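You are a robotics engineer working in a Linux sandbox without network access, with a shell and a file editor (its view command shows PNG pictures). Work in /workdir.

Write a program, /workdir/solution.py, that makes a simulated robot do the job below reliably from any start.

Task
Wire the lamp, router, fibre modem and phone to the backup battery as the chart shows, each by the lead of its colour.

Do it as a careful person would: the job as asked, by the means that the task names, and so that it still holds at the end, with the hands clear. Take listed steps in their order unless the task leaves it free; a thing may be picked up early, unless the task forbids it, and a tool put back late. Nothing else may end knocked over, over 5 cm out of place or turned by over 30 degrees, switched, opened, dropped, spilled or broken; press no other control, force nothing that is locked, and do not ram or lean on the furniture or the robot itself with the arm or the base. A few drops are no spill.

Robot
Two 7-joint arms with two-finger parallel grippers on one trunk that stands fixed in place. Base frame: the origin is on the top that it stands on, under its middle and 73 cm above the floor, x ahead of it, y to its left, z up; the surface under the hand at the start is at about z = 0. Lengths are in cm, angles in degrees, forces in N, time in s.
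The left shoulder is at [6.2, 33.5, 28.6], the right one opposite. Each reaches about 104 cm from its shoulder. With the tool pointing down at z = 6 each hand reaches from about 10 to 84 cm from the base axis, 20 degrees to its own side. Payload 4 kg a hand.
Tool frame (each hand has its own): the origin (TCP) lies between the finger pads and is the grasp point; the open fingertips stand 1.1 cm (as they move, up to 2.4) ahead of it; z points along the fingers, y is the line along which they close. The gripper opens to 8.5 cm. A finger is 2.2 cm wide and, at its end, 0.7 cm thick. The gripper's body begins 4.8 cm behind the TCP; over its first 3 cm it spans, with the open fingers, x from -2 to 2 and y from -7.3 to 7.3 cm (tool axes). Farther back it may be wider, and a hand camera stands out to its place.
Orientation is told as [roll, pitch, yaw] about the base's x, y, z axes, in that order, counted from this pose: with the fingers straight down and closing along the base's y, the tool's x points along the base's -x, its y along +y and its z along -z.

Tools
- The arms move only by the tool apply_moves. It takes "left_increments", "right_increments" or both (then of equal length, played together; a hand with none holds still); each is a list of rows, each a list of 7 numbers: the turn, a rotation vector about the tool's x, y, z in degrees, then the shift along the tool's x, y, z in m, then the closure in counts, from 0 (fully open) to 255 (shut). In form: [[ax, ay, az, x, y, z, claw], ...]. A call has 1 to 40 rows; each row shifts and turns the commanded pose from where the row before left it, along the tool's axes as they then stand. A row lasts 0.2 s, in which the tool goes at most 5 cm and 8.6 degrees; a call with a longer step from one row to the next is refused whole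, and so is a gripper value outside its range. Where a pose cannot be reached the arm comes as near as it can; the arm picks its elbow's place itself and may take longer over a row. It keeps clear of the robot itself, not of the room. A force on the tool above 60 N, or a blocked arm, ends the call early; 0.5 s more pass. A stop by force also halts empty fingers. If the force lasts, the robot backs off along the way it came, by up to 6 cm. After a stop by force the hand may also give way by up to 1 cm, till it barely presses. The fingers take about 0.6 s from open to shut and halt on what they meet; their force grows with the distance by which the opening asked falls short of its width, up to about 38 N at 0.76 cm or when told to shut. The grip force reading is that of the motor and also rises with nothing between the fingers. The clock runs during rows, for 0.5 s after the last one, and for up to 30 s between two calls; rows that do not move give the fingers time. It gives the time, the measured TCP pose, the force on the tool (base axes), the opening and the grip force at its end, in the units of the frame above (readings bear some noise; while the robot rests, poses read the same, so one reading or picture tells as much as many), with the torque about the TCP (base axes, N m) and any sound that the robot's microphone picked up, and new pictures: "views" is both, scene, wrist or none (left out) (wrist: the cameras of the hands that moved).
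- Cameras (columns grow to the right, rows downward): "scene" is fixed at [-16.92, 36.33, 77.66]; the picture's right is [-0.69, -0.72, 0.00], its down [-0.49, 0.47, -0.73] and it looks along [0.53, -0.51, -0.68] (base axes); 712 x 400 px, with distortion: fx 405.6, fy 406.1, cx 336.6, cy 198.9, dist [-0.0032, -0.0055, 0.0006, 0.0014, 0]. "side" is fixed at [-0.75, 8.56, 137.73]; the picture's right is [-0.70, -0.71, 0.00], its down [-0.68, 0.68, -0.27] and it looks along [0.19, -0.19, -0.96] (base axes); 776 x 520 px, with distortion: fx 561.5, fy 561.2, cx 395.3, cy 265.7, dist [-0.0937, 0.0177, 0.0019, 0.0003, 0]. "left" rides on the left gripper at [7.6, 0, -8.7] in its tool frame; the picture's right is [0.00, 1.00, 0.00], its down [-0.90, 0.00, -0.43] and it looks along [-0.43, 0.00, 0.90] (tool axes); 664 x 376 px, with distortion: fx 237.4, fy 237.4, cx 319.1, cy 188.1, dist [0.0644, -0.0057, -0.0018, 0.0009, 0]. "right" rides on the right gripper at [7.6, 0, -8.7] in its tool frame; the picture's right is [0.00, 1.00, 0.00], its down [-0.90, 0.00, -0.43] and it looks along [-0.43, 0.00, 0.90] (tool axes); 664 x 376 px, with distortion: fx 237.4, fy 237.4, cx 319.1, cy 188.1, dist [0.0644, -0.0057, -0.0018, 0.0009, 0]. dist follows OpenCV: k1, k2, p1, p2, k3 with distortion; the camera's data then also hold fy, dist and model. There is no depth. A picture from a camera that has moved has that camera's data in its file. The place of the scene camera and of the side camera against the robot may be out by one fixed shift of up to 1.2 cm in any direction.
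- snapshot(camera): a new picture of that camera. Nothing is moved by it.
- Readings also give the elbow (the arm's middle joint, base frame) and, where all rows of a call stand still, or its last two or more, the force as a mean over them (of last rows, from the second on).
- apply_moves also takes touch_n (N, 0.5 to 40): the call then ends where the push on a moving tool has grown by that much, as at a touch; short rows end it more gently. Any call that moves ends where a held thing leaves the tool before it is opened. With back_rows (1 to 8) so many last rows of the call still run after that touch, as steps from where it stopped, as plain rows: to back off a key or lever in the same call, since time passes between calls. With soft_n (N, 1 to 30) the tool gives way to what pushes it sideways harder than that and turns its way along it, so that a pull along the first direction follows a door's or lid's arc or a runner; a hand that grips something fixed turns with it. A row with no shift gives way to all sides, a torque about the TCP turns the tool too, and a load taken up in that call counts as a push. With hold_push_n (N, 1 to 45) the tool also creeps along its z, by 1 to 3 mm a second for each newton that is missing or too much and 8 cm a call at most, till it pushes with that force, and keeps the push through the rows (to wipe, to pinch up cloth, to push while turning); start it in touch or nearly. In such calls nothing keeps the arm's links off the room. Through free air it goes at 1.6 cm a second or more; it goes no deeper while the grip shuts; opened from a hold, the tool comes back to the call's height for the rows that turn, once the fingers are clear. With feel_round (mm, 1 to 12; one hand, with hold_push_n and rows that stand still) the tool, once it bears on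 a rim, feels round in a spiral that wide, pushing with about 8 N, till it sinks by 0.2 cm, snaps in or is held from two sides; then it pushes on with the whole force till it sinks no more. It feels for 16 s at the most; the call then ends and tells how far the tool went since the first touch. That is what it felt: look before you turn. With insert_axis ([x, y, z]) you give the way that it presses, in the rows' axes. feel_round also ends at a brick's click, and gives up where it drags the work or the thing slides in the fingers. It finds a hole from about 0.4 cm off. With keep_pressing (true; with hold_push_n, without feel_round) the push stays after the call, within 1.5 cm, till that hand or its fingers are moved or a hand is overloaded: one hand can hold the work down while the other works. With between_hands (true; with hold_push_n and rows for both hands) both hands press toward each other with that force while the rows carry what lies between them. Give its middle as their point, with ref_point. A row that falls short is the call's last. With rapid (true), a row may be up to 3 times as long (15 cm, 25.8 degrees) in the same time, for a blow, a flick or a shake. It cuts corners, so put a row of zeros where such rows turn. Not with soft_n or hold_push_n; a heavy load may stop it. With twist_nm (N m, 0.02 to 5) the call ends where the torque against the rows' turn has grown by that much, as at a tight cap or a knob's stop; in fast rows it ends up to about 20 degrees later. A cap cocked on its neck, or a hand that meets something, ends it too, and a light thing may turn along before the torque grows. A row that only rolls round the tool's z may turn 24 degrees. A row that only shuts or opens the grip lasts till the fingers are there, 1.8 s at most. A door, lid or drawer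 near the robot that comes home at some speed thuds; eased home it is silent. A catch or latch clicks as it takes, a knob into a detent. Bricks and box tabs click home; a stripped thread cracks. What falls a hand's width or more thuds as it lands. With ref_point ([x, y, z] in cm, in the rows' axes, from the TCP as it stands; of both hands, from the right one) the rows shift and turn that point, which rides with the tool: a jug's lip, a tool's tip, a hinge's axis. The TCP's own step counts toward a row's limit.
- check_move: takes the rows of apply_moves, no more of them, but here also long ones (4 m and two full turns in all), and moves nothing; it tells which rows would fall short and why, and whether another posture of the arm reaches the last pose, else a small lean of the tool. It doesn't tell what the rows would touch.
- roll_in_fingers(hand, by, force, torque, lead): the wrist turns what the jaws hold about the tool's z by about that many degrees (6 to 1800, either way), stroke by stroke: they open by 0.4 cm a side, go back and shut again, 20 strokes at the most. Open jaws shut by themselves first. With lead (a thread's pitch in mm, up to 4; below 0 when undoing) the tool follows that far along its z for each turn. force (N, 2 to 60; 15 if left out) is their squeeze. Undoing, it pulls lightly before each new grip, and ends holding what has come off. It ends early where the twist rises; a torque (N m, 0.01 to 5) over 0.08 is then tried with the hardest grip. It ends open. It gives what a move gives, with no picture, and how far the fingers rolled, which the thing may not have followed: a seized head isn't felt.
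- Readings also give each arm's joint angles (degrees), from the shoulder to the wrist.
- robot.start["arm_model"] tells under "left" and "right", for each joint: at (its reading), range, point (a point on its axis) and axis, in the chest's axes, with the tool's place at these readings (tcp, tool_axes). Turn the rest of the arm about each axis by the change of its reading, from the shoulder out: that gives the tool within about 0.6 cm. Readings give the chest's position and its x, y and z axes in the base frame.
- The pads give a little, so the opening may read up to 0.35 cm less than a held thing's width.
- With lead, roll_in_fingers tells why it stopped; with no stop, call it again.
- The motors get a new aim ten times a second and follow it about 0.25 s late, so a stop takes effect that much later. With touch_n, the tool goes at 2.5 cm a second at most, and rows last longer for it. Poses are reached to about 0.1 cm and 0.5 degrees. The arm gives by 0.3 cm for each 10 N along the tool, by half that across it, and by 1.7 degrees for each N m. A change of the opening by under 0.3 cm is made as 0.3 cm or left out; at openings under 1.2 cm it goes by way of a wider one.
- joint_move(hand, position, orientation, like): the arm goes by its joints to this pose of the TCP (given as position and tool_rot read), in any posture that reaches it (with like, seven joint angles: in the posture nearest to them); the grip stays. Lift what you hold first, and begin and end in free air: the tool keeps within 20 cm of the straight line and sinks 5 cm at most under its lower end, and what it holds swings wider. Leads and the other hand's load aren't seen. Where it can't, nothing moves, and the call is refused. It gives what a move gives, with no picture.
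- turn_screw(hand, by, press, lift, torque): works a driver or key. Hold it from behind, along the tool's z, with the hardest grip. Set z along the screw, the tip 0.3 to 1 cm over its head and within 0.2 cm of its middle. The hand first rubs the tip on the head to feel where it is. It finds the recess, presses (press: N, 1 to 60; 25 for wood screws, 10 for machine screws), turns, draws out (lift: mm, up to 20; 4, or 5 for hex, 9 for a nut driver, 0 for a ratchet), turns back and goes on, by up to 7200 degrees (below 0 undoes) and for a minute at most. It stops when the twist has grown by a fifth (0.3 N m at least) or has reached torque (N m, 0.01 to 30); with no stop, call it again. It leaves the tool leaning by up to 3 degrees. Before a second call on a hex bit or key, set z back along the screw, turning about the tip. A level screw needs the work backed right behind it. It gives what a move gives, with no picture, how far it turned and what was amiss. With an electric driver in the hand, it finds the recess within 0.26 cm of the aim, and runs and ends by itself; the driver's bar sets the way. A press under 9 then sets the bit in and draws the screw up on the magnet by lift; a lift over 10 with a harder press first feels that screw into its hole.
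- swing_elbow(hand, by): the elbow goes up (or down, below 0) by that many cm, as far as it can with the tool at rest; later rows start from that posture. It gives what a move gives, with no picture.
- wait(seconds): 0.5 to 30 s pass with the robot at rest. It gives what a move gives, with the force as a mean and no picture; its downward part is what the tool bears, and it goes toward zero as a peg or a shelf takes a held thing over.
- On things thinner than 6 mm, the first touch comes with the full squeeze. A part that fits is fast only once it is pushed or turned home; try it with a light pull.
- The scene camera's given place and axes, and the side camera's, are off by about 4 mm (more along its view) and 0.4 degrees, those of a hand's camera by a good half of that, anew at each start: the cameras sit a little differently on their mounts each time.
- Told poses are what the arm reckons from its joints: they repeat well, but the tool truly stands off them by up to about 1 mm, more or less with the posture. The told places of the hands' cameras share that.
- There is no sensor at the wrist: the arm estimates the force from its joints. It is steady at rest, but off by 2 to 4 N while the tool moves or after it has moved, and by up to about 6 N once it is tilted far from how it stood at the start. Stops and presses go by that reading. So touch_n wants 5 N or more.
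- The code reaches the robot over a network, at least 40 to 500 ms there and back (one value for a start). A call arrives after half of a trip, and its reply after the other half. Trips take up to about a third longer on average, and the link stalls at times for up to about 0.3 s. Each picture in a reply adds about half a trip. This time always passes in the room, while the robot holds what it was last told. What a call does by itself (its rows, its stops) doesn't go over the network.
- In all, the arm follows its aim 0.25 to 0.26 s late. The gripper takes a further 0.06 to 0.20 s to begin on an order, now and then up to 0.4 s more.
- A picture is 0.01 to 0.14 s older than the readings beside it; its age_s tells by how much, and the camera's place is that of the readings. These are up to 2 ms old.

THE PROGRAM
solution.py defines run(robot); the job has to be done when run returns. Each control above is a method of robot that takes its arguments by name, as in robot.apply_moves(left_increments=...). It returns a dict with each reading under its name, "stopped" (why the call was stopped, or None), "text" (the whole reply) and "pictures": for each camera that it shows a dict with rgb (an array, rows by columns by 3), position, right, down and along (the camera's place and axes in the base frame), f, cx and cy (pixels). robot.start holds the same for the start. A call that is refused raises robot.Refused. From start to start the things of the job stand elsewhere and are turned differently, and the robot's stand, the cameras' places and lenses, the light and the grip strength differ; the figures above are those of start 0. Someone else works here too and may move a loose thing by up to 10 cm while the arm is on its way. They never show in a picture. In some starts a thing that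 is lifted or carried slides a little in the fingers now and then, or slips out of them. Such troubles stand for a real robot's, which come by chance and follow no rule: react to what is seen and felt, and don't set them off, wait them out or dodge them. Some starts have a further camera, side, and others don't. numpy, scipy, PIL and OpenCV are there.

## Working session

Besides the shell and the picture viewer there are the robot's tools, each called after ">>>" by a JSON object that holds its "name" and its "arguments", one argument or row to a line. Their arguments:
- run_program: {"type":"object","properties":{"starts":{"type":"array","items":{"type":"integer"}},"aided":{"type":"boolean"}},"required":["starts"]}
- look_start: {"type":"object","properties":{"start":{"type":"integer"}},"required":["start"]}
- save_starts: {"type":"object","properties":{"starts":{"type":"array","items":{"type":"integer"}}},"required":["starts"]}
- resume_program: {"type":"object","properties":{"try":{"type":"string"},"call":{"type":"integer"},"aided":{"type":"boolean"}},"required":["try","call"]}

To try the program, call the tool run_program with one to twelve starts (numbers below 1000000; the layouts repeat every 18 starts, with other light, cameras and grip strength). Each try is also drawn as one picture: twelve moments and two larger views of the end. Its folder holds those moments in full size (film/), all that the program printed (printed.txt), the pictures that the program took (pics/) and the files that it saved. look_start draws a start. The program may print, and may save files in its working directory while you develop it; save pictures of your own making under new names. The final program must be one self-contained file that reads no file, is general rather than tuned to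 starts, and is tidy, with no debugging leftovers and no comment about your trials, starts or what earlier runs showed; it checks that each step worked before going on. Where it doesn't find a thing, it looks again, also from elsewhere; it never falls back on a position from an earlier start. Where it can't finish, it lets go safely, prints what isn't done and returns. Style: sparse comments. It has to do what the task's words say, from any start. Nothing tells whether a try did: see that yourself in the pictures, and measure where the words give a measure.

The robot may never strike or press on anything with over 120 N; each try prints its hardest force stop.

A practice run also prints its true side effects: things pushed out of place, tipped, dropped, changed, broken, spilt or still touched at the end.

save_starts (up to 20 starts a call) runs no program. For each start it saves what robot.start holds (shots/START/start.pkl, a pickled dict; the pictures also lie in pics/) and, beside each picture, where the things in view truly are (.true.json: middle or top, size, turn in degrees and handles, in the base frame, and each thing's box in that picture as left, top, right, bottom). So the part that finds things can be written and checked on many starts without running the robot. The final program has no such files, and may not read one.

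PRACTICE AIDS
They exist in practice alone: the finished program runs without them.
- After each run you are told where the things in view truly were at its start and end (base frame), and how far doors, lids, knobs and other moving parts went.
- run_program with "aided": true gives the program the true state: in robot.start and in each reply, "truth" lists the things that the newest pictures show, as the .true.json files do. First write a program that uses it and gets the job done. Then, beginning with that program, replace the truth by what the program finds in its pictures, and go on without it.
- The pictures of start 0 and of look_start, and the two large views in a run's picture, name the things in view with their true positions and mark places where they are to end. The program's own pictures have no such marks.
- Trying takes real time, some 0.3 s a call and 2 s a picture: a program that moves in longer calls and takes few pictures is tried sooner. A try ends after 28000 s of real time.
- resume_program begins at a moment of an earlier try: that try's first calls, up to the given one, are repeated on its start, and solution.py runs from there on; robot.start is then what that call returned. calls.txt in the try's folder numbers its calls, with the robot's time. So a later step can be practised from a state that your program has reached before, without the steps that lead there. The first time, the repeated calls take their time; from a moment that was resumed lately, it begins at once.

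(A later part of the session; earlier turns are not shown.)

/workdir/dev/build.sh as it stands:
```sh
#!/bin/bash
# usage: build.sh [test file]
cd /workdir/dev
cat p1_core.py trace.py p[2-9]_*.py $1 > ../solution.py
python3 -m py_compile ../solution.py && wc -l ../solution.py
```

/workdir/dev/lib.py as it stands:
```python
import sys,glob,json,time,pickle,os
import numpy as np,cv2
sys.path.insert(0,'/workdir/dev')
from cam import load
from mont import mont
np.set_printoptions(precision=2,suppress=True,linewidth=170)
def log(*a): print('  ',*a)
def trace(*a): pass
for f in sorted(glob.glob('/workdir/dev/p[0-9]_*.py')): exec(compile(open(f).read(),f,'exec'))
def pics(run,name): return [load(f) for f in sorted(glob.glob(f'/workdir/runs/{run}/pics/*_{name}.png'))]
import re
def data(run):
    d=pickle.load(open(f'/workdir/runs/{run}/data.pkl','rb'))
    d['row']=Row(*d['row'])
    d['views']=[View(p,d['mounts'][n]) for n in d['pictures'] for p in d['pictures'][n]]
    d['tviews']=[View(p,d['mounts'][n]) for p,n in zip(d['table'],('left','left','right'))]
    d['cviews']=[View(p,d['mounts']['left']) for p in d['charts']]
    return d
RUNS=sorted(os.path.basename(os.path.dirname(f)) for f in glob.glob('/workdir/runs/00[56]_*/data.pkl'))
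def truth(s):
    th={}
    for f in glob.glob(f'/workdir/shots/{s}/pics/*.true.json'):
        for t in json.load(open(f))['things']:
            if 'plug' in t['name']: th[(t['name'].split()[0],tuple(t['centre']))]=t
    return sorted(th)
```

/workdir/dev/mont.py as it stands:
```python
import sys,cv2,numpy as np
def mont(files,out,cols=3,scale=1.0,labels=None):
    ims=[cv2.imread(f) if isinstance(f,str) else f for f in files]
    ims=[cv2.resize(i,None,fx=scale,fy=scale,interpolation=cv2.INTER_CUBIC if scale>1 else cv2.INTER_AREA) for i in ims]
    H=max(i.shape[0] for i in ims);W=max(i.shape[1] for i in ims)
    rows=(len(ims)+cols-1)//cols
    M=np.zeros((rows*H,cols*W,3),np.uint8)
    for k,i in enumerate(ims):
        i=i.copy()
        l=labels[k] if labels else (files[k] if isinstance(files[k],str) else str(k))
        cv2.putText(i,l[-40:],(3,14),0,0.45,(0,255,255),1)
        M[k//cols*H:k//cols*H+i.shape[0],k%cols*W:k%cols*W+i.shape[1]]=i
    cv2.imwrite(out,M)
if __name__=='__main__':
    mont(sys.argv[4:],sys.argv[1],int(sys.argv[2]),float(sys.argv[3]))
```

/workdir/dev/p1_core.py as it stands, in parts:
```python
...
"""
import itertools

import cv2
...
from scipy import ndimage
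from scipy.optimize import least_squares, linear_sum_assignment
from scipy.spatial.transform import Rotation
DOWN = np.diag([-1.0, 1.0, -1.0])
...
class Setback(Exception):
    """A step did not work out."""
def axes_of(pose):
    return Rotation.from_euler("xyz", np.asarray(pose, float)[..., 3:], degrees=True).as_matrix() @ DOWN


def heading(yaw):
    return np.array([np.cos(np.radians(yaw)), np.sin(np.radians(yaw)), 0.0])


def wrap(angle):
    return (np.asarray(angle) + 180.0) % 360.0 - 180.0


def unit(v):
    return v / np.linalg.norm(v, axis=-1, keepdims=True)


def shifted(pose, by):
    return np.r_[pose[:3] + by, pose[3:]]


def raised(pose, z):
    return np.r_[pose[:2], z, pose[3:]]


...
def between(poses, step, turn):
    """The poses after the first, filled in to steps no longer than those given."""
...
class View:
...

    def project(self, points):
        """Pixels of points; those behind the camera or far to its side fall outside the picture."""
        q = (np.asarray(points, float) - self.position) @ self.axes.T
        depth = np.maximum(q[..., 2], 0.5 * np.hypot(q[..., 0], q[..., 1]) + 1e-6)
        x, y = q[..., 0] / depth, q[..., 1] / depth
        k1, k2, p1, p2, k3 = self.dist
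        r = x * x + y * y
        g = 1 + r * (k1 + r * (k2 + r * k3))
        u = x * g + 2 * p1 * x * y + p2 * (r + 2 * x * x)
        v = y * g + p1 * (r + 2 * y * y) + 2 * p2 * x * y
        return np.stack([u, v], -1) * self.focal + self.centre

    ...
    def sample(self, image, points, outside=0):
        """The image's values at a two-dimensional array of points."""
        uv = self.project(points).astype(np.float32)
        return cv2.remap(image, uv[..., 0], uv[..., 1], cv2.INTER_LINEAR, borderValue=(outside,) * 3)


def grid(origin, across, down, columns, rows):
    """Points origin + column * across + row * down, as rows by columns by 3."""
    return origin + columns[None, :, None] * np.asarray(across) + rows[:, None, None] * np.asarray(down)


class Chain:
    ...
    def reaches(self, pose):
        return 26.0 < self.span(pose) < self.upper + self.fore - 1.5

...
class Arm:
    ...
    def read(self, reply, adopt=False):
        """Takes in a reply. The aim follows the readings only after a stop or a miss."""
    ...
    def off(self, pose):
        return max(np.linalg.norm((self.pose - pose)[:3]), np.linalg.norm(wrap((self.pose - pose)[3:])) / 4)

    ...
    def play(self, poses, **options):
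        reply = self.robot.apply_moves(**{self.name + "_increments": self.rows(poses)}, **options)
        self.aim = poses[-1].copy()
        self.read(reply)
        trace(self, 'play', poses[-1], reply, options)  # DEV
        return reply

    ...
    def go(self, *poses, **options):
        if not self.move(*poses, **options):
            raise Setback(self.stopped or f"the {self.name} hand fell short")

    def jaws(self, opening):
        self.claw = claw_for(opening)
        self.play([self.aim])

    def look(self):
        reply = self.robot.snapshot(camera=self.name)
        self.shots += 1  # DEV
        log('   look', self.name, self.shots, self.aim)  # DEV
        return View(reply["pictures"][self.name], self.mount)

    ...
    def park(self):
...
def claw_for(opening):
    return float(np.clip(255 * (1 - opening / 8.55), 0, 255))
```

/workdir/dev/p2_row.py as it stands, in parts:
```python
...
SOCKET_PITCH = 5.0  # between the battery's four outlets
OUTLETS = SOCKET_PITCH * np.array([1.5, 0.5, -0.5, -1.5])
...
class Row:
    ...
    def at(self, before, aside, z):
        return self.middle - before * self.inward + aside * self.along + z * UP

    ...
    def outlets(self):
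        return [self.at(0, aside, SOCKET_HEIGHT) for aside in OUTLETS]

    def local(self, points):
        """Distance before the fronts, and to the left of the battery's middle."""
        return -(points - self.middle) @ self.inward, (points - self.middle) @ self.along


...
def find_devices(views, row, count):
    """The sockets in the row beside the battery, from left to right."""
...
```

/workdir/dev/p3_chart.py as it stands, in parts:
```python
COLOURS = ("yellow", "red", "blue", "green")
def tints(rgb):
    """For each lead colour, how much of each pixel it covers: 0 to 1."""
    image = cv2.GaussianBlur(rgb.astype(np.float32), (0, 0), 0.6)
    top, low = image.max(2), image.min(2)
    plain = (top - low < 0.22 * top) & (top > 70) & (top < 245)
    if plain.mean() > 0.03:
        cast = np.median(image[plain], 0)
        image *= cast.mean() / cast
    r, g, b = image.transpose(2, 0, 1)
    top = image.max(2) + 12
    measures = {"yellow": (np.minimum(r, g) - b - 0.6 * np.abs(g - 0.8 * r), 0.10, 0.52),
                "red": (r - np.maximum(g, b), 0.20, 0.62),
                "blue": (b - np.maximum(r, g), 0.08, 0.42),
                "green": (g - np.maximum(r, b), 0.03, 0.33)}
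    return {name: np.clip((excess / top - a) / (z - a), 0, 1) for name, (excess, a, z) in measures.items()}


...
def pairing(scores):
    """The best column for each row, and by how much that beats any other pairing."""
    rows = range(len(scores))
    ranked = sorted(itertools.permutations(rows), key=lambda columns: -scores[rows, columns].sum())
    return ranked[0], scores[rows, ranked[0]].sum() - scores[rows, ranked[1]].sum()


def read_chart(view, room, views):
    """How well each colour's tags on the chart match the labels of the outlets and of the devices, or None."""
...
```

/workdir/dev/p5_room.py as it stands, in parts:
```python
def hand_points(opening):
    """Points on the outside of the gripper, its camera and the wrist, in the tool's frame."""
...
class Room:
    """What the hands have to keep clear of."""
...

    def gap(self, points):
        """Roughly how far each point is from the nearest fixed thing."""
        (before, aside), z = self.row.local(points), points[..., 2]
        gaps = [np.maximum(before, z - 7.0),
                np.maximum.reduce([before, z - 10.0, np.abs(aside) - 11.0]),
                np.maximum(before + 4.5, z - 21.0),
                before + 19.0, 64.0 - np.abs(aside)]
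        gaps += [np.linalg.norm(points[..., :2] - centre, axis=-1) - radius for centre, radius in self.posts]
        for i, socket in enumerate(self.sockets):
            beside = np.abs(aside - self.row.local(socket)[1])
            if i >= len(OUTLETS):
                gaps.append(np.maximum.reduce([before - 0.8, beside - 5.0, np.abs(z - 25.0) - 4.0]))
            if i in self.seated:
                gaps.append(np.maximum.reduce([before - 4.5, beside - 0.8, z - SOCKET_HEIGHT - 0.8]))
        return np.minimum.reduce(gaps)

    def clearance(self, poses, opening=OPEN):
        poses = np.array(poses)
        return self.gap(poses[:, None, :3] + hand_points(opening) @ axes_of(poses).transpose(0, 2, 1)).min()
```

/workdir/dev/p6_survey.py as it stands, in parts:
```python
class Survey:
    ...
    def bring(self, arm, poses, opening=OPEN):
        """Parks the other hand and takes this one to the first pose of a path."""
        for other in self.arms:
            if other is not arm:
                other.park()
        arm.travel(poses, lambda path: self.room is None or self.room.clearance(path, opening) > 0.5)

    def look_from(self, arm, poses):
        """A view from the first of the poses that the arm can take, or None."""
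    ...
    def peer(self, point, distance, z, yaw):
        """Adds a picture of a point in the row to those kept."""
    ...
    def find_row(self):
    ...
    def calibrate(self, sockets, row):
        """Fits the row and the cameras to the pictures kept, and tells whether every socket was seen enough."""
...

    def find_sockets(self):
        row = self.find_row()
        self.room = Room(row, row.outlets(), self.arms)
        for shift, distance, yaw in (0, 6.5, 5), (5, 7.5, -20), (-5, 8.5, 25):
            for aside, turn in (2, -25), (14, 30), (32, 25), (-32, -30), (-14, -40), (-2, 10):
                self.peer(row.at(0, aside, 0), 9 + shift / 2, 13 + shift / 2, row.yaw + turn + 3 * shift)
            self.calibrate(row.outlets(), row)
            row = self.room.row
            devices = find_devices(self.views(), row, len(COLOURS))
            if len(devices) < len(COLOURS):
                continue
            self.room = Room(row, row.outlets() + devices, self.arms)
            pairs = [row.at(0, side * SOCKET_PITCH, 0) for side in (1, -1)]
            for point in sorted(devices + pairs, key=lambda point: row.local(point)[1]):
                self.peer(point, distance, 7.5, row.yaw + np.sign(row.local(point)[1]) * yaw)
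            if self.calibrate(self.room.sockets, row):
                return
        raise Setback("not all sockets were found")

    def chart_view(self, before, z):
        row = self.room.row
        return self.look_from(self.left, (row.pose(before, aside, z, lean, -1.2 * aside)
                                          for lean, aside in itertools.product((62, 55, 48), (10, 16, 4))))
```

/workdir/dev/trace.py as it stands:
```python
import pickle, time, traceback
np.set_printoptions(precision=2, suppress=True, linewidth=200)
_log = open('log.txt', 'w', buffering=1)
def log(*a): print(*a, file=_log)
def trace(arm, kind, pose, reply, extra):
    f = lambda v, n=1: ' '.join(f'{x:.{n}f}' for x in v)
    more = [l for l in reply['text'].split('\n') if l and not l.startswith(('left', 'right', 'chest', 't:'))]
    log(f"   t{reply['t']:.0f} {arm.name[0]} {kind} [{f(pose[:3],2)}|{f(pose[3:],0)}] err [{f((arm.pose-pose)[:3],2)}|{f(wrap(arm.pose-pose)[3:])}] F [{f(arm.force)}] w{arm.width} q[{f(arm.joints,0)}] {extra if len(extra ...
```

View /workdir/view/m.png

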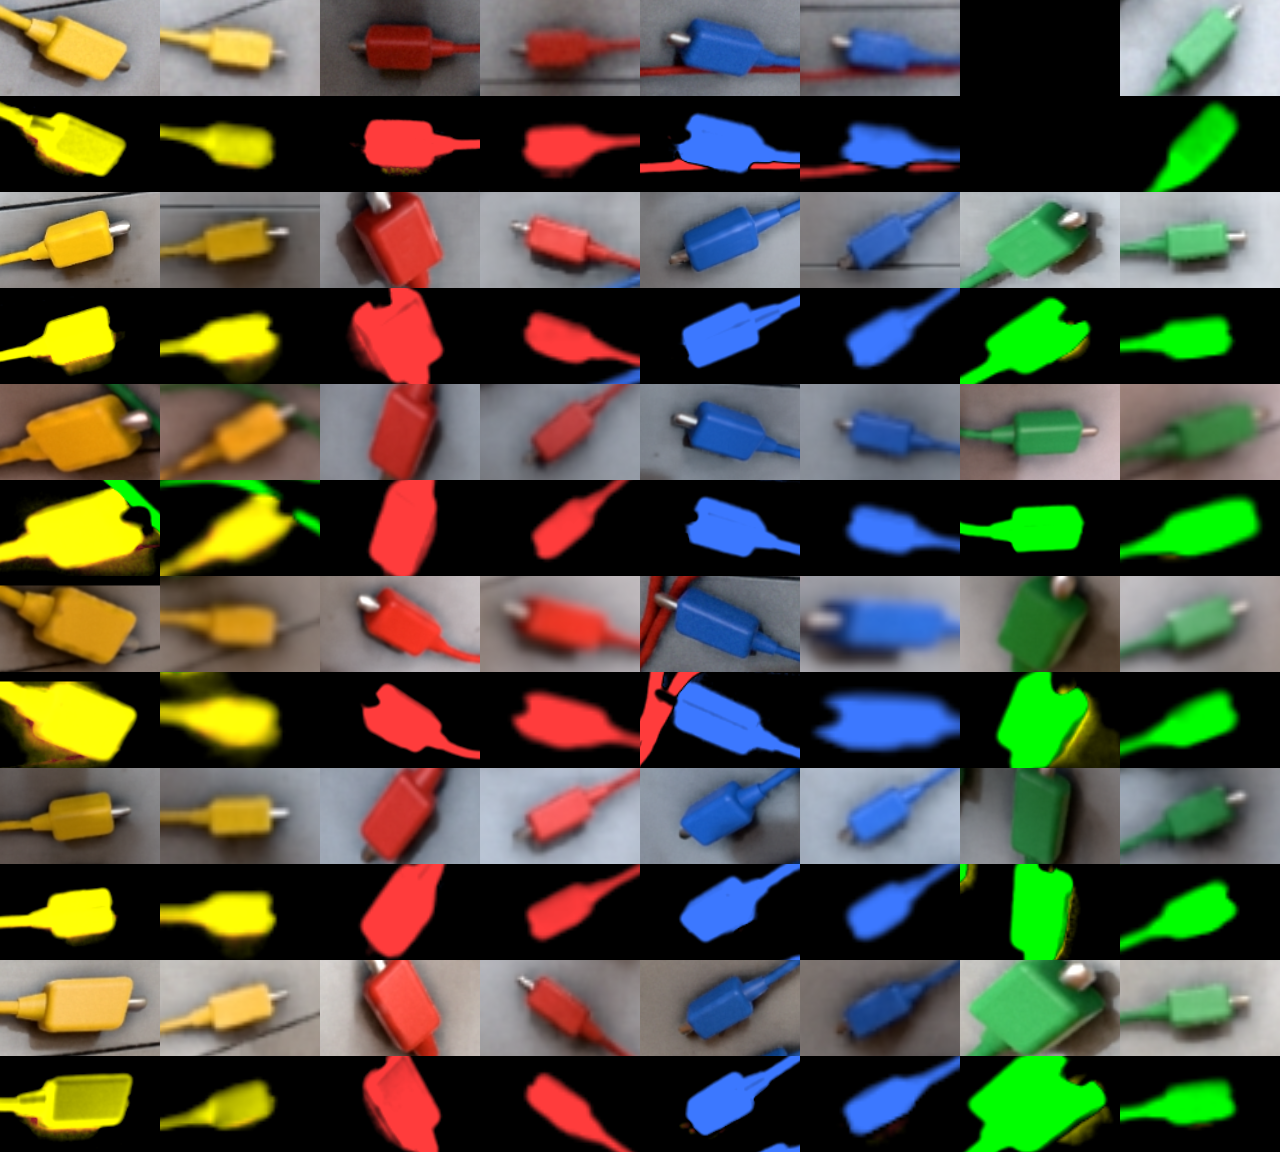

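```bash
cd /workdir; python3 - <<'E'
s=open('dev/p3_chart.py').read()
s=s.replace('''    if plain.mean() > 0.03:
        cast = np.median(image[plain], 0)
        image *= cast.mean() / cast
    r, g, b = image.transpose(2, 0, 1)
    top = image.max(2) + 12
''','''    cast = np.median(image[plain], 0) if plain.mean() > 0.03 else np.full(3, 80.0)
    image *= cast.mean() / cast
    r, g, b = image.transpose(2, 0, 1)
    top = np.maximum(image.max(2), 0.55 * cast.mean()) + 12
''').replace('0.10, 0.52),','0.14, 0.44),')
open('dev/p3_chart.py','w').write(s)
s=open('dev/p1_core.py').read()
s=s.replace("import itertools\n","import functools\nimport itertools\n")
s=s.replace('''    def project(self, points):''','''    @functools.cached_property
    def tints(self):
        return tints(self.rgb)

    def project(self, points):''')
open('dev/p1_core.py','w').write(s)
E
cat > dev/p4_plug.py <<'E'
PLUG_HALF = np.array([1.5, 0.8, 0.8])  # of the body; the pin stands out ahead of it and the boot behind
PIN = 1.0


def tube(start, end, radius):
    angles = np.arange(8) * np.pi / 4
    return np.array([[x, radius * np.cos(a), radius * np.sin(a)] for x in (start, end) for a in angles])


CORNERS = np.array(list(itertools.product((-1, 1), repeat=3)))
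BODY = np.concatenate([CORNERS * (PLUG_HALF - 0.07 * (1 - face)) for face in np.eye(3)])
BOOT, STUB = tube(-2.5, -1.5, 0.42), tube(-3.3, -2.5, 0.2)


class Plug:
    """A plug's pose: middle, then roll, pitch and yaw of axes whose x runs along the pin."""

    def __init__(self, pose, filled=1.0, spilt=0.0):
        self.pose = np.array(pose, float)
        self.middle, self.yaw = self.pose[:3], self.pose[5]
        self.axes = Rotation.from_euler("xyz", self.pose[3:], degrees=True).as_matrix()
        self.filled, self.spilt = filled, spilt

    def __repr__(self):  # DEV
        return f'Plug({self.pose.round(2).tolist()} f{self.filled:.2f} s{self.spilt:.2f})'  # DEV

    def place(self, points):
        return self.middle + np.asarray(points) @ self.axes.T

    def outside(self, view, pixels, parts=(BODY, BOOT, STUB)):
        """How many pixels each pixel lies outside the outline of the parts."""
        distances = []
        for part in parts:
            corners = view.project(self.place(part))
            hull = corners[cv2.convexHull(corners.astype(np.float32), returnPoints=False)[:, 0]]
            normals = (np.roll(hull, -1, 0) - hull) @ [[0, -1], [1, 0]]
            normals /= np.linalg.norm(normals, axis=1, keepdims=True) + 1e-9
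            distances.append((pixels @ normals.T - (normals * hull).sum(1)).max(1))
        return np.min(distances, 0)


def fit_plug(views, colour, guess, spread):
    """The pose that best fits the colour's outline in the views; spread says how far each part may stray."""
    guess, spread = np.array(guess, float), np.array(spread, float)
    free = spread > 0
    windows = []
    for view in views:
        scale = view.focal[0] / np.linalg.norm(guess[:3] - view.position)
        corners = view.project(Plug(guess).place(CORNERS * [3.2, 1.5, 1.0]))
        low = np.maximum(corners.min(0), 0).astype(int)
        high = np.minimum(corners.max(0), view.rgb.shape[1::-1]).astype(int)
        stride = max(int(scale / 9), 1)
        v, u = np.mgrid[low[1]:high[1]:stride, low[0]:high[0]:stride].reshape(2, -1)
        hidden = np.max([tint[v, u] for name, tint in view.tints.items() if name != colour], 0) > 0.5
        v, u = v[~hidden], u[~hidden]
        if len(u) > 60:
            windows.append((view, np.c_[u, v].astype(float), view.tints[colour][v, u], scale, stride))
    if not windows:
        return Plug(guess, 0.0, 1.0)

    def posed(x):
        pose = guess.copy()
        pose[free] += x[:free.sum()] * spread[free]
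        return Plug(pose)

    def misfit(x, soft):
        plug, swells = posed(x), x[free.sum():]
        out = [(np.clip(0.5 - (plug.outside(view, pixels) - swell) / max(soft * scale, 2.5), 0, 1) - tint) * stride
               for (view, pixels, tint, scale, stride), swell in zip(windows, swells)]
        return np.concatenate([*out, x * 1.5])

    x = np.zeros(free.sum() + len(windows))
    for soft in 0.7, 0.0:
        x = least_squares(misfit, x, args=(soft,), diff_step=None, max_nfev=12, xtol=2e-3, ftol=1e-3).x
    plug, filled, spilt = posed(x), [], []
    for view, pixels, tint, scale, _ in windows:
        body, whole = plug.outside(view, pixels, [BODY]) / scale, plug.outside(view, pixels) / scale
        filled += list(tint[body < -0.1])
        spilt += list(tint[(whole > 0.2) & (body < 0.8)])
    return Plug(plug.pose, np.mean(filled or [0.0]), np.mean(spilt or [1.0]))


def blobs(view, colour, room):
    """Rough poses of the thick spots of a colour on the table."""
    step = 0.15
    row = room.row
    points = grid(row.at(0, 0, PLUG_HALF[2]), row.along, -row.inward, np.arange(-64, 64, step), np.arange(0.5, 46, step))
    mask = view.sample(view.tints[colour], points) > 0.5
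    depth = cv2.distanceTransform(mask.astype(np.uint8), cv2.DIST_L2, 5) * step
    depth = cv2.GaussianBlur(depth, (0, 0), 2.5)
    found = []
    while depth.max() > 0.42 and len(found) < 6:
        middle = points[np.unravel_index(depth.argmax(), depth.shape)]
        depth[np.linalg.norm(points - middle, axis=-1) < 2.0] = 0
        if np.linalg.norm(middle - view.position) < 60:
            found.append(middle)
    return found


def lying_plug(views, colour, middle):
    """The best fit of a plug that lies flat near a point."""
    def match(pose):
        plug = Plug(pose)
        inside = plug.place([[x, y, 0] for x in (-1.2, 0, 1.2) for y in (-0.5, 0.5)] + [[x, 0, 0] for x in (-2, -2.6, -3.2)] * 2)
        outside = plug.place([[2.6, y, 0] for y in (-0.3, 0, 0.3)] + [[x, y, 0] for x in (-2.5, 0) for y in (-1.5, 1.5)])
        return sum(view.sample(view.tints[colour], inside[None]).sum() - view.sample(view.tints[colour], outside[None]).sum()
                   for view in views)

    guesses = [np.r_[middle + shift * heading(yaw), 0, 0, yaw] for yaw in range(-180, 180, 15) for shift in (-0.4, 0.3, 1.0)]
    return fit_plug(views, colour, max(guesses, key=match), [1, 1, 0, 0, 0, 20])


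def find_plugs(views, colour, room):
    """The plugs of a colour that lie on the table, the clearest first."""
    fits = [lying_plug([view], colour, middle) for view in views for middle in blobs(view, colour, room)]
    log('   fits', colour, fits)  # DEV
    plugs = []
    for plug in sorted(fits, key=lambda plug: plug.spilt - plug.filled):
        if plug.filled - plug.spilt > 0.5 and all(np.linalg.norm(plug.middle - other.middle) > 1.8 for other in plugs):
            plugs.append(plug)
    return plugs


E
cat > dev/x.py <<'E'
exec(open('/workdir/dev/lib.py').read())
def log(*a): pass
class Rm: pass
for r in RUNS:
    d=data(r); room=Rm(); room.row=d['row']; tr=truth(int(r.split('start')[1]))
    t=time.time(); o=[]
    for c in COLOURS:
        P=find_plugs(d['tviews'][1:],c,room)
        for p in P:
            e=min((p.middle-np.array(q) for cc,q in tr if cc==c),key=np.linalg.norm)
            o.append(f'{c[0]}{np.linalg.norm(e):.2f}/{p.yaw:.0f}/{p.filled-p.spilt:.2f}')
    print(r[-7:],' '.join(o),round(time.time()-t,1))
E
python3 dev/x.py
```

```text
_start0 y0.21/60/0.97 y0.09/73/0.97 r0.07/-88/0.98 r0.13/-87/0.98 b0.11/-101/0.95 b0.12/-99/0.94 g0.14/115/0.96 g0.18/115/0.94 1.3
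_start1 y0.01/72/0.99 y0.14/65/0.98 r0.13/-108/0.95 r0.11/-109/0.92 b0.09/-80/0.92 b0.12/-77/0.92 g0.16/100/0.98 g0.19/89/0.96 1.6
_start3 y0.08/68/0.99 y0.07/69/0.98 r0.24/-69/0.93 r0.23/-68/0.93 b0.15/-127/0.96 b0.16/-128/0.95 g0.07/101/0.98 g0.09/104/0.96 1.7
start13 y0.10/91/0.99 y0.14/85/0.98 r0.10/-62/0.93 r0.04/-62/0.84 b0.08/-57/0.91 b0.15/-57/0.91 g0.10/113/0.99 g0.12/109/0.97 1.7
start14 y0.13/83/0.97 y0.06/86/0.97 r0.05/-127/0.98 r0.08/-116/0.98 b0.06/-61/0.98 b0.02/-62/0.98 g0.23/77/0.96 g0.17/78/0.95 1.4
start15 y0.10/92/0.99 y0.05/92/0.97 r0.09/-72/0.96 r0.06/-71/0.93 b0.14/-104/0.94 b0.09/-104/0.93 g0.04/79/0.98 g0.15/79/0.96 1.2
_start2 y0.20/64/0.98 y0.29/64/0.97 r0.07/-88/0.92 r0.08/-89/0.87 b0.14/-102/0.91 b0.23/-102/0.84 g0.10/76/0.98 g0.05/77/0.96 1.2
_start4 y0.18/100/0.99 y0.17/99/0.99 r0.10/-107/0.96 r0.10/-107/0.93 b0.04/-58/0.97 b0.09/-58/0.97 g0.23/76/0.98 g0.18/76/0.97 1.2
_start5 y0.12/80/0.99 y0.42/78/0.96 r0.09/-99/0.95 r0.08/-97/0.89 b0.14/-79/0.93 b0.05/-74/0.90 g0.11/122/0.98 g0.08/124/0.98 1.2
_start7 y0.08/99/0.99 y0.12/99/0.98 r0.08/-50/0.95 r0.07/-51/0.95 b0.21/-101/0.95 b0.29/-101/0.94 g0.17/87/0.99 g0.17/88/0.97 1.3
_start8 y0.10/66/0.98 y0.18/64/0.98 r0.11/-58/0.90 r0.20/-58/0.81 b0.02/-94/0.96 b0.07/-93/0.95 g0.16/109/0.97 g0.13/116/0.96 1.3
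_start9 y0.13/83/0.98 y0.16/64/0.96 r0.04/-125/0.97 r0.11/-126/0.97 b0.06/-113/0.93 b0.22/-113/0.83 g0.10/93/0.98 g0.17/89/0.96 1.2
```

```bash
cd /workdir; python3 - <<'E'
s=open('dev/p6_survey.py').read()
a=s.index("    def chart_view")
s=s[:a]+'''    def read_wiring(self):
        """For each colour the numbers of its outlet and of its device's socket."""
        row, readings = self.room.row, []
        for before, z, aside in (8, 38, 16), (6, 41, 4), (12, 36, 22), (8, 34, 8):
            view = self.look_from(self.left, (row.pose(before, aside, z, lean, -1.2 * aside) for lean in (62, 55, 48)))
            scores = view and read_chart(view, self.room, self.views())
            if scores is None:
                continue
            readings.append(scores)
            by_outlet, by_device = np.mean(readings, 0)
            (outlets, outlet_lead), (devices, device_lead) = pairing(by_outlet), pairing(by_device)
            log('wiring', outlets, outlet_lead, devices, device_lead)  # DEV
            rows = range(len(COLOURS))
            if (outlet_lead > 0.08 and by_outlet[rows, outlets].min() > 0.75
                    and device_lead > 0.4 and by_device[rows, devices].min() > 1.35):
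                return {colour: (outlet, len(OUTLETS) + device) for colour, outlet, device in zip(COLOURS, outlets, devices)}
        raise Setback("the chart could not be matched to the labels")

    def survey(self):
        for tries_left in 2, 1, 0:
            try:
                self.find_sockets(tries_left)
                return self.read_wiring()
            except Setback as setback:
                log('SURVEY', setback)  # DEV
                if not tries_left:
                    raise


'''
a=s.index("    def find_sockets"); b=s.index("    def read_wiring")
s=s[:a]+'''    def find_sockets(self, variant):
        """Sweeps along the row, then looks closely at every socket. Each variant looks from other places."""
        back, turn = [(2, 25), (1, -20), (0, 0)][variant]
        row = self.room.row if self.room else self.find_row()
        self.room = Room(row, row.outlets(), self.arms)
        for aside, yaw in (2, -25), (14, 30), (32, 25), (-32, -30), (-14, -40), (-2, 10):
            self.peer(row.at(0, aside, 0), 9 + back, 13 + back, row.yaw + yaw + np.sign(aside) * turn)
        self.calibrate(row.outlets(), row)
        row = self.room.row
        devices = find_devices(self.views(), row, len(COLOURS))
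        if len(devices) < len(COLOURS):
            raise Setback("not all devices were found")
        self.room = Room(row, row.outlets() + devices, self.arms)
        pairs = [row.at(0, side * SOCKET_PITCH, 0) for side in (1, -1)]
        for point in sorted(devices + pairs, key=lambda point: row.local(point)[1]):
            self.peer(point, 6.5 + back, 7.5, row.yaw + np.sign(row.local(point)[1]) * (5 + turn))
        if not self.calibrate(self.room.sockets, row):
            raise Setback("not all sockets were seen clearly")

'''+s[b:]
open('dev/p6_survey.py','w').write(s)
s=open('dev/p1_core.py').read()
s=s.replace("import functools\n","import collections\nimport functools\n").replace("from scipy.optimize import least_squares, linear_sum_assignment","from scipy.optimize import least_squares")
s=s.replace('''        self.read(reply)
        trace(self, 'play\'''','''        self.read(reply, "hold_push_n" in options)
        trace(self, 'play\'''')
open('dev/p1_core.py','w').write(s)
s=open('dev/p4_plug.py').read()
s=s.replace('''        if np.linalg.norm(middle - view.position) < 60:
            found.append(middle)
''','''        pixel = view.project(middle[None])
        if np.linalg.norm(middle - view.position) < 60 and all(room.plug_in(i).outside(view, pixel) > 1 for i in room.seated):
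            found.append(middle)
''')
open('dev/p4_plug.py','w').write(s)
s=open('dev/p5_room.py').read()
s=s.replace('''    def gap(self''','''    def plug_in(self, socket, out=0.0):
        """A plug in line with a socket, its body so far out from the face."""
        return Plug(np.r_[self.sockets[socket] - (PLUG_HALF[0] + out) * self.row.inward, 0, 0, self.row.yaw])

    def gap(self''')
open('dev/p5_room.py','w').write(s)
E
cat > dev/p7_grip.py <<'E'
TIP = 2.43  # from the TCP to the fingertips when they hold a plug
NARROW = 3.4  # the opening for taking a plug
STANDOFF = PIN + 1.8

# lean and bank tilt the hand along and across the plug, turn swaps its sides, back moves it toward the boot,
# floor is the fingertips' height over the table.
Style = collections.namedtuple("Style", "lean bank turn back floor opening", defaults=(0, 0, 0.2, 0.1, NARROW))
Plan = collections.namedtuple("Plan", "arm plug style route direct")


def grip_pose(plug, style):
    hand = Rotation.from_euler("xyz", [[0, plug.pose[4], plug.yaw], [style.bank, -style.lean, style.turn]], degrees=True)
    pose = np.r_[plug.place([-style.back, 0, 0]), (hand[0] * hand[1]).as_euler("xyz", degrees=True)]
    axes = axes_of(pose)
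    lowest = pose[2] + (CORNERS * [1.1, style.opening / 2 + 0.7, 0] @ axes[2]).min()
    return shifted(pose, (min((style.floor - lowest) / axes[2, 2], 0.6) - TIP) * axes[:, 2])


class Hold:
    """How a plug sits in the fingers."""

    def __init__(self, pose, plug):
        axes = axes_of(pose)
        self.offset = (plug.middle - pose[:3]) @ axes * [1, 0, 1]
        self.axes = axes.T @ plug.axes

    def plug_at(self, pose):
        axes = axes_of(pose)
        return Plug(np.r_[pose[:3] + axes @ self.offset, Rotation.from_matrix(axes @ self.axes).as_euler("xyz", degrees=True)])

    def pose_for(self, plug, yaw):
        """The hand's pose that puts the plug there, with its yaw counted near the one given."""
        axes = plug.axes @ self.axes.T
        pose = np.r_[plug.middle - axes @ self.offset, Rotation.from_matrix(axes @ DOWN).as_euler("xyz", degrees=True)]
        pose[5] = yaw + wrap(pose[5] - yaw)
        return pose


def painted(view, points, colours=COLOURS):
    return np.max([view.sample(view.tints[colour], points[None])[0] for colour in colours], 0) > 0.5


def crowding(views, colour, plug, style):
    """The share of the fingers' places beside a plug that leads take up, and of its top that they cover."""
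    along = np.linspace(-1.3, 1.3, 9) - style.back
    beside = plug.place([[x, side * y, -0.5] for x in along for side in (-1, 1)
                         for y in np.arange(1.0, style.opening / 2 + 0.9, 0.2)])
    above = plug.place([[x, y, 1.0 if abs(x) < 1.5 else 0.4] for x in along for y in (-0.4, 0, 0.4)])
    view = min(views, key=lambda view: unit(plug.middle - view.position)[2] + 2 * hidden(view, plug.middle))
    others = [other for other in COLOURS if other != colour]
    own = painted(view, beside, [colour]) & (plug.outside(view, view.project(beside)) > 2.0)
    return (own | painted(view, beside, others)).mean(), painted(view, above, others).mean()


def hidden(view, point):
    """Whether a point is out of the picture, or where the fingers may be."""
    u, v = view.project(point).T
    return (v < 8) | (v > view.centre[1] + 0.1 * view.focal[1]) | (np.abs(u - view.centre[0]) > view.centre[0] - 10)


def fingers_fit(pose, style, neighbours):
    """Whether the open fingers stay off the other plugs."""
    points = pose[:3] + hand_points(style.opening) @ axes_of(pose).T
    return all((np.abs((points - other.middle) @ other.axes) - PLUG_HALF - [0.7, 0, 0]).max(1).min() > 0.25
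               for other in neighbours)


E
cat > dev/p8_job.py <<'E'
class Job(Survey):
    def __init__(self, robot):
        super().__init__(robot)
        self.wiring = {}
        self.arm = self.left
        self.table, self.plugs = [], {}
        self.failures = collections.Counter()

    def ends(self, colour):
        return [socket for socket in self.wiring[colour] if socket in self.room.seated]

    def scan(self, colour):
        """Looks over the table, from more and more places, till the colour's loose plugs are all found."""
        row, self.table = self.room.row, []
        for arm, aside in (self.arm, 4 * self.arm.side), (self.left, 28), (self.right, -28):
            self.arm = arm
            arm.claw = 0
            for before, z, lean in (13, 28, -14), (10, 26, 2):
                yaws = sorted(row.yaw + np.array([0, 20, -20, 40, -40]), key=lambda yaw: abs(yaw - row.yaw - arm.side))
                view = self.look_from(arm, (np.r_[row.at(before, aside, z), 0, -lean, yaw] for yaw in yaws))
                self.table += [view] if view else []
            self.plugs = {name: find_plugs(self.table, name, self.room) for name in COLOURS if len(self.ends(name)) < 2}
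            log('plugs', self.plugs)  # DEV
            if len(self.plugs[colour]) + len(self.ends(colour)) >= 2:
                return

    def routes(self, colour, start, end):
        """Ways to carry a plug between two poses that keep clear of the row and within the lead's length."""
        row = self.room.row
        far = np.linalg.norm((end - start)[:3]) > 28
        turn = end[5] - start[5]
        for whole, height, retreat in itertools.product((0, -360 * np.sign(turn))[:1 + (abs(turn) > 120)], (13, 19, 24), (0, 1)):
            last = end + [0, 0, 0, 0, 0, whole]
            lifted, above = [raised(shifted(pose, -row.inward * np.clip(clear - row.local(pose[:3])[0], 0, most)), height)
                             for pose, clear, most in ((start, 10, 6), (last, 10, 2 + 4 * retreat))]
            middle = (lifted + above) / 2
            middle = raised(shifted(middle, -row.inward * retreat * 4), max(height, 24 * far))
            route = [raised(start, start[2] + 4), lifted, middle, above, last]
            anchors = [self.room.plug_in(socket).middle for socket in self.ends(colour)]
            if (all(np.linalg.norm(pose[:3] - anchor) < 48.5 for pose in route for anchor in anchors)
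                    and self.room.clearance(between(route[:4], 2.0, 10.0), 1.6) > 0.4):
                yield route

    def carrier(self, colour, plug, style, goal):
        """The arm and the route that take a plug to a goal most easily, or None."""
        pose = grip_pose(plug, style)
        end = Hold(pose, plug).pose_for(goal, pose[5])
        best = (0.15, None)
        for arm in sorted(self.arms, key=lambda arm: arm is not self.arm):
            if arm.chain.reaches(pose) and arm.chain.reaches(end):
                for route in itertools.islice(self.routes(colour, pose, end), 8):
                    ease = arm.ease([pose, *route])
                    if ease > 0.5:
                        return arm, route
                    if ease > best[0]:
                        best = (ease, (arm, route))
        return best[1]

    def suits(self, colour, plug, style, views):
        pose = grip_pose(plug, style)
        others = [other for plugs in self.plugs.values() for other in plugs
                  if np.linalg.norm(other.middle - plug.middle) > 1.2]
        beside, above = crowding(views, colour, plug, style)
        return (above < 0.06 and (beside < 0.03 or style.floor > 0.4) and fingers_fit(pose, style, others)
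                and self.room.clearance([pose, raised(pose, pose[2] + 4)], style.opening) > 0.25)

    def free_spots(self, colour, plug):
        """Bare places near the middle of the table to lay a plug down, the best first."""
        row, spots = self.room.row, []
        patch = np.array([[x, y, -0.5] for x in np.arange(-4.5, 3.6, 0.25) for y in np.arange(-3.25, 3.3, 0.25)])
        for before, aside, share in itertools.product((10, 13, 16, 19, 22), range(-24, 25, 3), (0, 0.5, 1)):
            spot = Plug(np.r_[row.at(before, aside, PLUG_HALF[2]), 0, 0, plug.yaw + share * wrap(row.yaw - plug.yaw)])
            move = spot.middle - plug.middle
            if np.linalg.norm(move) > 5:
                points = spot.place(patch)
                clutter = np.max([painted(view, points) for view in self.table], 0).mean()
                backward = max(-move @ plug.axes[:, 0], 0)
                spots.append((300 * clutter + 0.5 * np.linalg.norm(move) + 0.5 * backward + 0.3 * abs(aside) + 2 * share, spot))
        return [spot for _, spot in sorted(spots, key=lambda entry: entry[0])]

    def plan(self, colour, socket):
        """Takes a plug straight to the socket where it can; otherwise to a better place on the table."""
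        row = self.room.row
        plugs = sorted(self.plugs[colour][:2], key=lambda plug: row.local(plug.middle)[0])
        goal = self.room.plug_in(socket, STANDOFF)
        for floor, plug, lean, opening in itertools.product((0.1, 0.55), plugs, (11, 8), (NARROW, 2.5)):
            style = Style(lean, floor=floor, opening=opening)
            if self.suits(colour, plug, style, self.table) and (way := self.carrier(colour, plug, style, goal)):
                return Plan(way[0], plug, style, way[1], True)
        for back, floor, bank, lean, turn, plug in itertools.product(
                (0.2, -1.4, 2.7), (0.1, 0.55), (0, 14, -14, 24, -24), (0, -15, 15, 30), (0, 180), plugs):
            style = Style(lean, bank, turn, back, floor, 2.8)
            pose = grip_pose(plug, style)
            if self.suits(colour, plug, style, self.table) and any(arm.ease([pose]) > 0.3 for arm in self.arms):
                for spot in self.free_spots(colour, plug)[:6]:
                    if way := self.carrier(colour, plug, style, spot):
                        return Plan(way[0], plug, style, way[1], False)
        raise Setback(f"no {colour} plug can be taken hold of")

    def pick(self, colour, plan):
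        """Looks closely at the plug, takes it, and returns how it sits in the fingers."""
        arm, style = plan.arm, plan.style
        self.arm = arm
        pose = grip_pose(plan.plug, style)
        arm.claw = claw_for(style.opening)
        self.bring(arm, [raised(pose, 13), pose, *plan.route], style.opening)
        views = [arm.look()]
        plug = lying_plug(views, colour, plan.plug.middle)
        log('high', plug, np.round(crowding(views, colour, plug, style), 2))  # DEV
        if plug.filled - plug.spilt < 0.45 or np.linalg.norm(plug.middle - plan.plug.middle) > 1.2 or abs(wrap(plug.yaw - plan.plug.yaw)) > 25:
            raise Setback(f"the {colour} plug is not where it was")
        arm.go(self.near(grip_pose(plug, style), 2.8))
        views.append(arm.look())
        free = fit_plug(views, colour, plug.pose, [0.5, 0.5, 0.5, 10, 10, 10])
        plug = fit_plug(views, colour, plug.pose, [0.5, 0.5, 0, 0, 0, 10])
        log('low', plug, 'free', free)  # DEV
        if free.middle[2] > 1.05 or abs(free.pose[4]) > 7:
            plug = Plug(free.pose * [1, 1, 1, 0, 1, 1])
        pose = self.near(grip_pose(plug, style), 0)
        arm.go(self.near(pose, 1.9))
        arm.move(pose, step=0.4, touch_n=9)
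        if arm.off(pose) > 0.3:
            raise Setback(f"a finger met something beside the {colour} plug")
        arm.jaws(0)
        if not (1.3 < arm.width < 1.8 if plan.direct else 0.1 < arm.width < 2.4):
            raise Setback(f"the fingers did not close on the {colour} plug alone")
        hold = Hold(pose, plug)
        self.inhand(colour, hold)  # DEV
        return hold

    def inhand(self, colour, hold):  # DEV
        guess = hold.plug_at(self.arm.pose)  # DEV
        fit = fit_plug([self.arm.look()], colour, guess.pose, [0.3, 0.3, 0.3, 0, 8, 5])  # DEV
        log('inhand', (fit.middle - guess.middle) @ guess.axes, (fit.pose - guess.pose)[4:], fit)  # DEV

    def near(self, pose, away):
        """A pose drawn back along the fingers, with its yaw counted as the hand's is."""
        pose = shifted(pose, -away * axes_of(pose)[:, 2])
        pose[5] = self.arm.aim[5] + wrap(pose[5] - self.arm.aim[5])
        return pose

    def let_go(self, opening=2.8):
        self.arm.jaws(opening)
        self.arm.move(self.near(self.arm.aim, 4.0))

    def set_down(self, pose):
        self.arm.move(raised(pose, pose[2] + 2))
        self.arm.move(raised(pose, pose[2] + 0.05), step=0.4, touch_n=8)
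        self.let_go()

    def insert(self, colour, socket, hold):
        arm, room = self.arm, self.room
        at = lambda out: hold.pose_for(room.plug_in(socket, out), arm.aim[5])
        out = lambda: room.row.local(hold.plug_at(arm.pose).middle)[0] - room.row.local(room.plug_in(socket).middle)[0]
        arm.go(at(STANDOFF))
        self.inhand(colour, hold)  # DEV
        arm.go(at(PIN + 0.5))
        arm.move(at(-0.1), step=0.2, touch_n=6)
        log('touch out', out())  # DEV
        axis = (room.row.inward @ axes_of(arm.aim)).tolist()
        arm.play([arm.aim] * 2, hold_push_n=30, feel_round=4, insert_axis=axis)
        log('push out', out())  # DEV
        arm.play([arm.aim] * 2)  # DEV
        log('rest out', out())  # DEV
        self.inhand(colour, hold)  # DEV
        if out() > 0.35:
            arm.move(at(STANDOFF + 4))
            self.set_down(hold.pose_for(Plug(room.plug_in(socket, 10).pose * [1, 1, 0, 1, 1, 1] + [0, 0, 0.8, 0, 0, 0]), arm.aim[5]))
            raise Setback(f"the {colour} plug did not go in")
        self.let_go()
        fit = fit_plug([arm.look()], colour, room.plug_in(socket).pose, [0.5, 0.3, 0, 0, 0, 0])
        log('seated', fit.middle - room.plug_in(socket).middle, fit)  # DEV
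        room.seated.add(socket)

    def connect(self, colour, socket):
        log('CONNECT', colour, socket)  # DEV
        self.scan(colour)
        plan = self.plan(colour, socket)
        log('plan', plan.arm.name, plan.plug, plan.style, plan.direct)  # DEV
        hold = self.pick(colour, plan)
        turn = np.r_[np.zeros(5), 360 * np.round((plan.arm.aim[5] - plan.route[0][5]) / 360)]
        route = [pose + turn for pose in plan.route]
        if plan.direct:
            plan.arm.go(*route[:-1])
            self.insert(colour, socket, hold)
        else:
            plan.arm.go(*route[:-1])
            self.set_down(route[-1])

    def work(self):
        self.wiring = self.survey()
        steps = [(colour, self.wiring[colour][0]) for colour in ("yellow", "blue", "green", "red")]
        steps += [(colour, self.wiring[colour][1]) for colour in ("green", "red", "blue", "yellow")]
        for colour, socket in steps:
            for _ in range(4):
                try:
                    self.connect(colour, socket)
                except Setback as setback:
                    log('SETBACK', setback)  # DEV
                    self.let_go()
                if socket in self.room.seated:
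                    break


def run(robot):
    job = Job(robot)
    try:
        job.work()
    except Setback as setback:
        print("Not done:", setback)
    for arm in job.arms:
        arm.park()
    print(sorted(job.room.seated))
E
dev/build.sh
```

```text
1115 ../solution.py
```

>>> {"name": "run_program", "arguments": {
  "starts": [3]
}}

```text
start 3: the program ran to its end; ended at 1151 s after 671 calls; force stops 0; side effects: none; picture: runs/007_start3/film.png
truly, at the start (base frame, cm): yellow lead middle [33.0, -29.0, 0.3]; yellow plug middle [36.6, -12.6, 0.8], turned 159.0 degrees; yellow plug middle [41.4, -14.6, 0.8], turned 65.0 degrees; red lead middle [22.7, 27.1, 0.3]; red plug middle [26.0, 10.7, 0.8], turned 112.0 degrees; red plug middle [30.9, 12.5, 0.8], turned 109.0 degrees; blue lead middle [36.6, 12.6, 0.3]; blue plug middle [28.3, -0.8, 0.8], turned 60.0 degrees; blue plug middle [32.4, -4.0, 0.8], turned 63.0 degrees; green lead middle [27.0, -40.6, 0.4]; green plug middle [20.9, -24.6, 0.8], turned 94.0 degrees; green plug middle [25.6, -24.5, 0.8], turned -78.0 degrees
truly, at the end (base frame, cm): yellow lead middle [29.7, 8.0, 0.4]; yellow plug middle [40.0, 29.5, 0.9], turned -135.0 degrees; yellow plug middle [43.3, -12.1, 0.8], turned -35.0 degrees; red lead middle [35.1, 11.9, 0.7]; red plug middle [31.4, 6.0, 0.8], turned -149.0 degrees; red plug middle [44.9, -4.9, 3.5], turned 150.0 degrees; blue lead middle [38.6, 11.5, 0.7]; blue plug middle [27.2, 12.7, 1.1], turned -168.0 degrees; blue plug middle [44.5, -0.1, 3.5], turned -58.0 degrees; green lead middle [25.3, -40.3, 0.3]; green plug middle [19.5, -25.3, 0.8], turned 39.0 degrees; green plug middle [21.2, -24.0, 0.8], turned 113.0 degrees
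[0, 1, 6]
```

```bash
cd /workdir; L=runs/007_start3/log.txt; grep -v '^   ' $L | grep -v '^plugs' | sed -n '/^wiring/,$p' | cut -c1-190 | head -70
```

```text
wiring (3, 1, 0, 2) 0.23432868581781552 (0, 1, 2, 3) 1.4470057897832644
CONNECT yellow 3
plan left Plug([36.54, -12.61, 0.8, 0.0, 0.0, 68.31] f1.00 s0.01) Style(lean=11, bank=0, turn=0, back=0.2, floor=0.1, opening=3.4) True
high Plug([36.48, -12.58, 0.8, 0.0, 0.0, 68.88] f1.00 s0.00) [0. 0.]
low Plug([36.46, -12.6, 0.8, 0.0, 0.0, 68.64] f0.99 s0.00) free Plug([36.53, -12.45, 0.52, -0.43, -17.38, 68.66] f0.99 s0.00)
inhand [ 0.32  0.17 -0.49] [-27.58   0.65] Plug([36.52, -12.03, 0.16, 0.09, -45.08, 69.27] f0.85 s0.00)
inhand [-1.09  0.23  0.29] [-11.48  -3.86] Plug([41.16, -14.7, 3.81, -0.1, -11.58, -3.78] f0.98 s0.25)
touch out 0.8393171265894415
push out 0.43490687036540754
rest out 0.4349004982625335
inhand [-0.02  0.16 -0.17] [-0.53  3.97] Plug([44.46, -14.9, 4.21, 2.44, 9.86, 4.43] f0.90 s0.06)
SETBACK the yellow plug did not go in
CONNECT yellow 3
plan left Plug([36.21, -13.27, 0.8, 0.0, 0.0, 18.98] f1.00 s0.00) Style(lean=11, bank=0, turn=0, back=0.2, floor=0.1, opening=3.4) True
high Plug([36.17, -13.25, 0.8, 0.0, 0.0, 18.49] f1.00 s0.00) [0. 0.]
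low Plug([36.2, -13.27, 0.8, 0.0, 0.0, 18.55] f1.00 s0.00) free Plug([36.16, -13.28, 0.76, 0.09, -15.22, 18.78] f1.00 s0.00)
inhand [ 0.12  0.15 -0.34] [-9.83  1.16] Plug([36.33, -13.16, 0.43, -0.09, -25.03, 20.14] f0.93 s0.02)
inhand [-1.22  0.27  0.25] [-11.49  -4.3 ] Plug([40.99, -14.75, 3.76, -0.1, -11.69, -3.72] f0.98 s0.22)
touch out 0.9409575880035734
push out 0.5006974489338203
rest out 0.5106974325811668
inhand [-0.03  0.17 -0.26] [-1.04  2.39] Plug([44.37, -14.91, 4.2, 2.64, 9.15, 3.2] f0.92 s0.06)
SETBACK the yellow plug did not go in
CONNECT yellow 3
plan left Plug([36.3, -13.16, 0.8, 0.0, 0.0, 13.05] f1.00 s0.01) Style(lean=11, bank=0, turn=0, back=0.2, floor=0.1, opening=3.4) True
high Plug([36.35, -13.15, 0.8, 0.0, 0.0, 12.65] f1.00 s0.00) [0. 0.]
low Plug([36.33, -13.13, 0.8, 0.0, 0.0, 12.78] f1.00 s0.00) free Plug([36.42, -13.12, 0.63, -0.74, -15.83, 12.91] f1.00 s0.00)
inhand [ 0.21  0.17 -0.23] [-15.31   0.86] Plug([36.68, -12.93, 0.48, 0.09, -30.91, 13.58] f0.93 s0.06)
inhand [-1.14  0.22  0.34] [-11.96  -3.71] Plug([41.01, -14.72, 3.83, 0.1, -11.86, -3.79] f0.99 s0.24)
touch out 0.8369777812811567
push out 0.45103522766550697
rest out 0.4512037831396425
inhand [ 0.03  0.14 -0.26] [-2.91  1.59] Plug([44.48, -14.91, 4.12, 2.24, 7.58, 2.22] f0.92 s0.06)
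SETBACK the yellow plug did not go in
CONNECT yellow 3
plan left Plug([36.91, -12.84, 0.8, 0.0, 0.0, 11.67] f1.00 s0.01) Style(lean=11, bank=0, turn=0, back=0.2, floor=0.1, opening=3.4) True
high Plug([36.96, -12.81, 0.8, 0.0, 0.0, 10.94] f1.00 s0.00) [0. 0.]
low Plug([36.95, -12.79, 0.8, 0.0, 0.0, 11.45] f1.00 s0.02) free Plug([37.03, -12.79, 0.62, -1.03, -16.44, 11.35] f1.00 s0.03)
inhand [ 0.08  0.15 -0.28] [-7.82  0.16] Plug([37.21, -12.61, 0.46, 0.19, -24.22, 11.6] f0.94 s0.04)
inhand [-1.19  0.23  0.3 ] [-10.6   -2.82] Plug([41.07, -14.65, 3.89, 0.1, -10.5, -2.7] f0.99 s0.25)
touch out 0.8192808718799656
push out 0.39761684839518185
rest out 0.4020111850027961
inhand [-0.01  0.15 -0.25] [-1.13  1.44] Plug([44.5, -14.91, 4.18, 2.03, 9.16, 1.93] f0.92 s0.05)
SETBACK the yellow plug did not go in
CONNECT blue 0
plan left Plug([32.35, -3.89, 0.8, 0.0, 0.0, -127.96] f0.98 s0.00) Style(lean=11, bank=0, turn=0, back=0.2, floor=0.1, opening=3.4) True
high Plug([32.42, -4.0, 0.8, 0.0, 0.0, -128.22] f0.96 s0.00) [0. 0.]
low Plug([32.39, -4.02, 0.8, 0.0, 0.0, -128.19] f0.94 s0.00) free Plug([32.35, -4.05, 0.66, -1.19, -15.99, -128.08] f0.94 s0.00)
inhand [ 0.37  0.18 -0.49] [-21.1   5.6] Plug([32.14, -4.57, 0.27, 0.09, -37.2, -122.58] f0.65 s0.01)
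inhand [-0.06  0.18 -0.18] [-5.21  2.7 ] Plug([42.02, 0.25, 3.28, 0.1, -5.31, 2.62] f0.91 s0.06)
touch out 0.8100961905904567
push out 0.4590902262641021
rest out 0.4590902262641021
inhand [ 0.16  0.21 -0.29] [-12.15   2.  ] Plug([44.55, 0.16, 3.87, 1.42, -2.35, 1.87] f0.93 s0.12)
SETBACK the blue plug did not go in
CONNECT blue 0
plan left Plug([34.0, 0.77, 0.8, 0.0, 0.0, 58.31] f0.95 s0.01) Style(lean=11, bank=0, turn=0, back=0.2, floor=0.1, opening=3.4) True
high Plug([34.0, 0.85, 0.8, 0.0, 0.0, 58.28] f0.98 s0.01) [0. 0.]
low Plug([33.99, 0.86, 0.8, 0.0, 0.0, 58.33] f0.92 s0.00) free Plug([34.05, 0.86, 0.77, -14.46, -5.95, 57.29] f0.92 s0.00)
inhand [ 0.17  0.18 -0.32] [-13.14   0.75] Plug([34.01, 1.1, 0.49, 0.1, -13.44, 59.07] f0.80 s0.00)
inhand [ 0.01  0.18 -0.2 ] [-6.27  0.37] Plug([42.1, 0.24, 3.23, 0.0, -6.17, 0.37] f0.92 s0.04)
touch out 0.4389384724062282
push out 0.312413035041045
rest out 0.3123760874431647
inhand [-0.19  0.2   0.01] [-2.47  0.51] Plug([44.39, 0.17, 3.71, 0.8, 1.83, 0.06] f0.96 s0.09)
seated [-0.29  0.05  0.  ] Plug([44.61, 0.15, 3.51, 0.0, 0.0, 0.1] f0.99 s0.11)
CONNECT green 2
plan left Plug([20.04, -25.13, 0.8, 0.0, 0.0, 88.81] f0.96 s0.44) Style(lean=11, bank=0, turn=0, back=0.2, floor=0.55, opening=3.4) True
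high Plug([20.47, -24.78, 0.8, 0.0, 0.0, 72.85] f0.92 s0.44) [0.61 0.  ]
```

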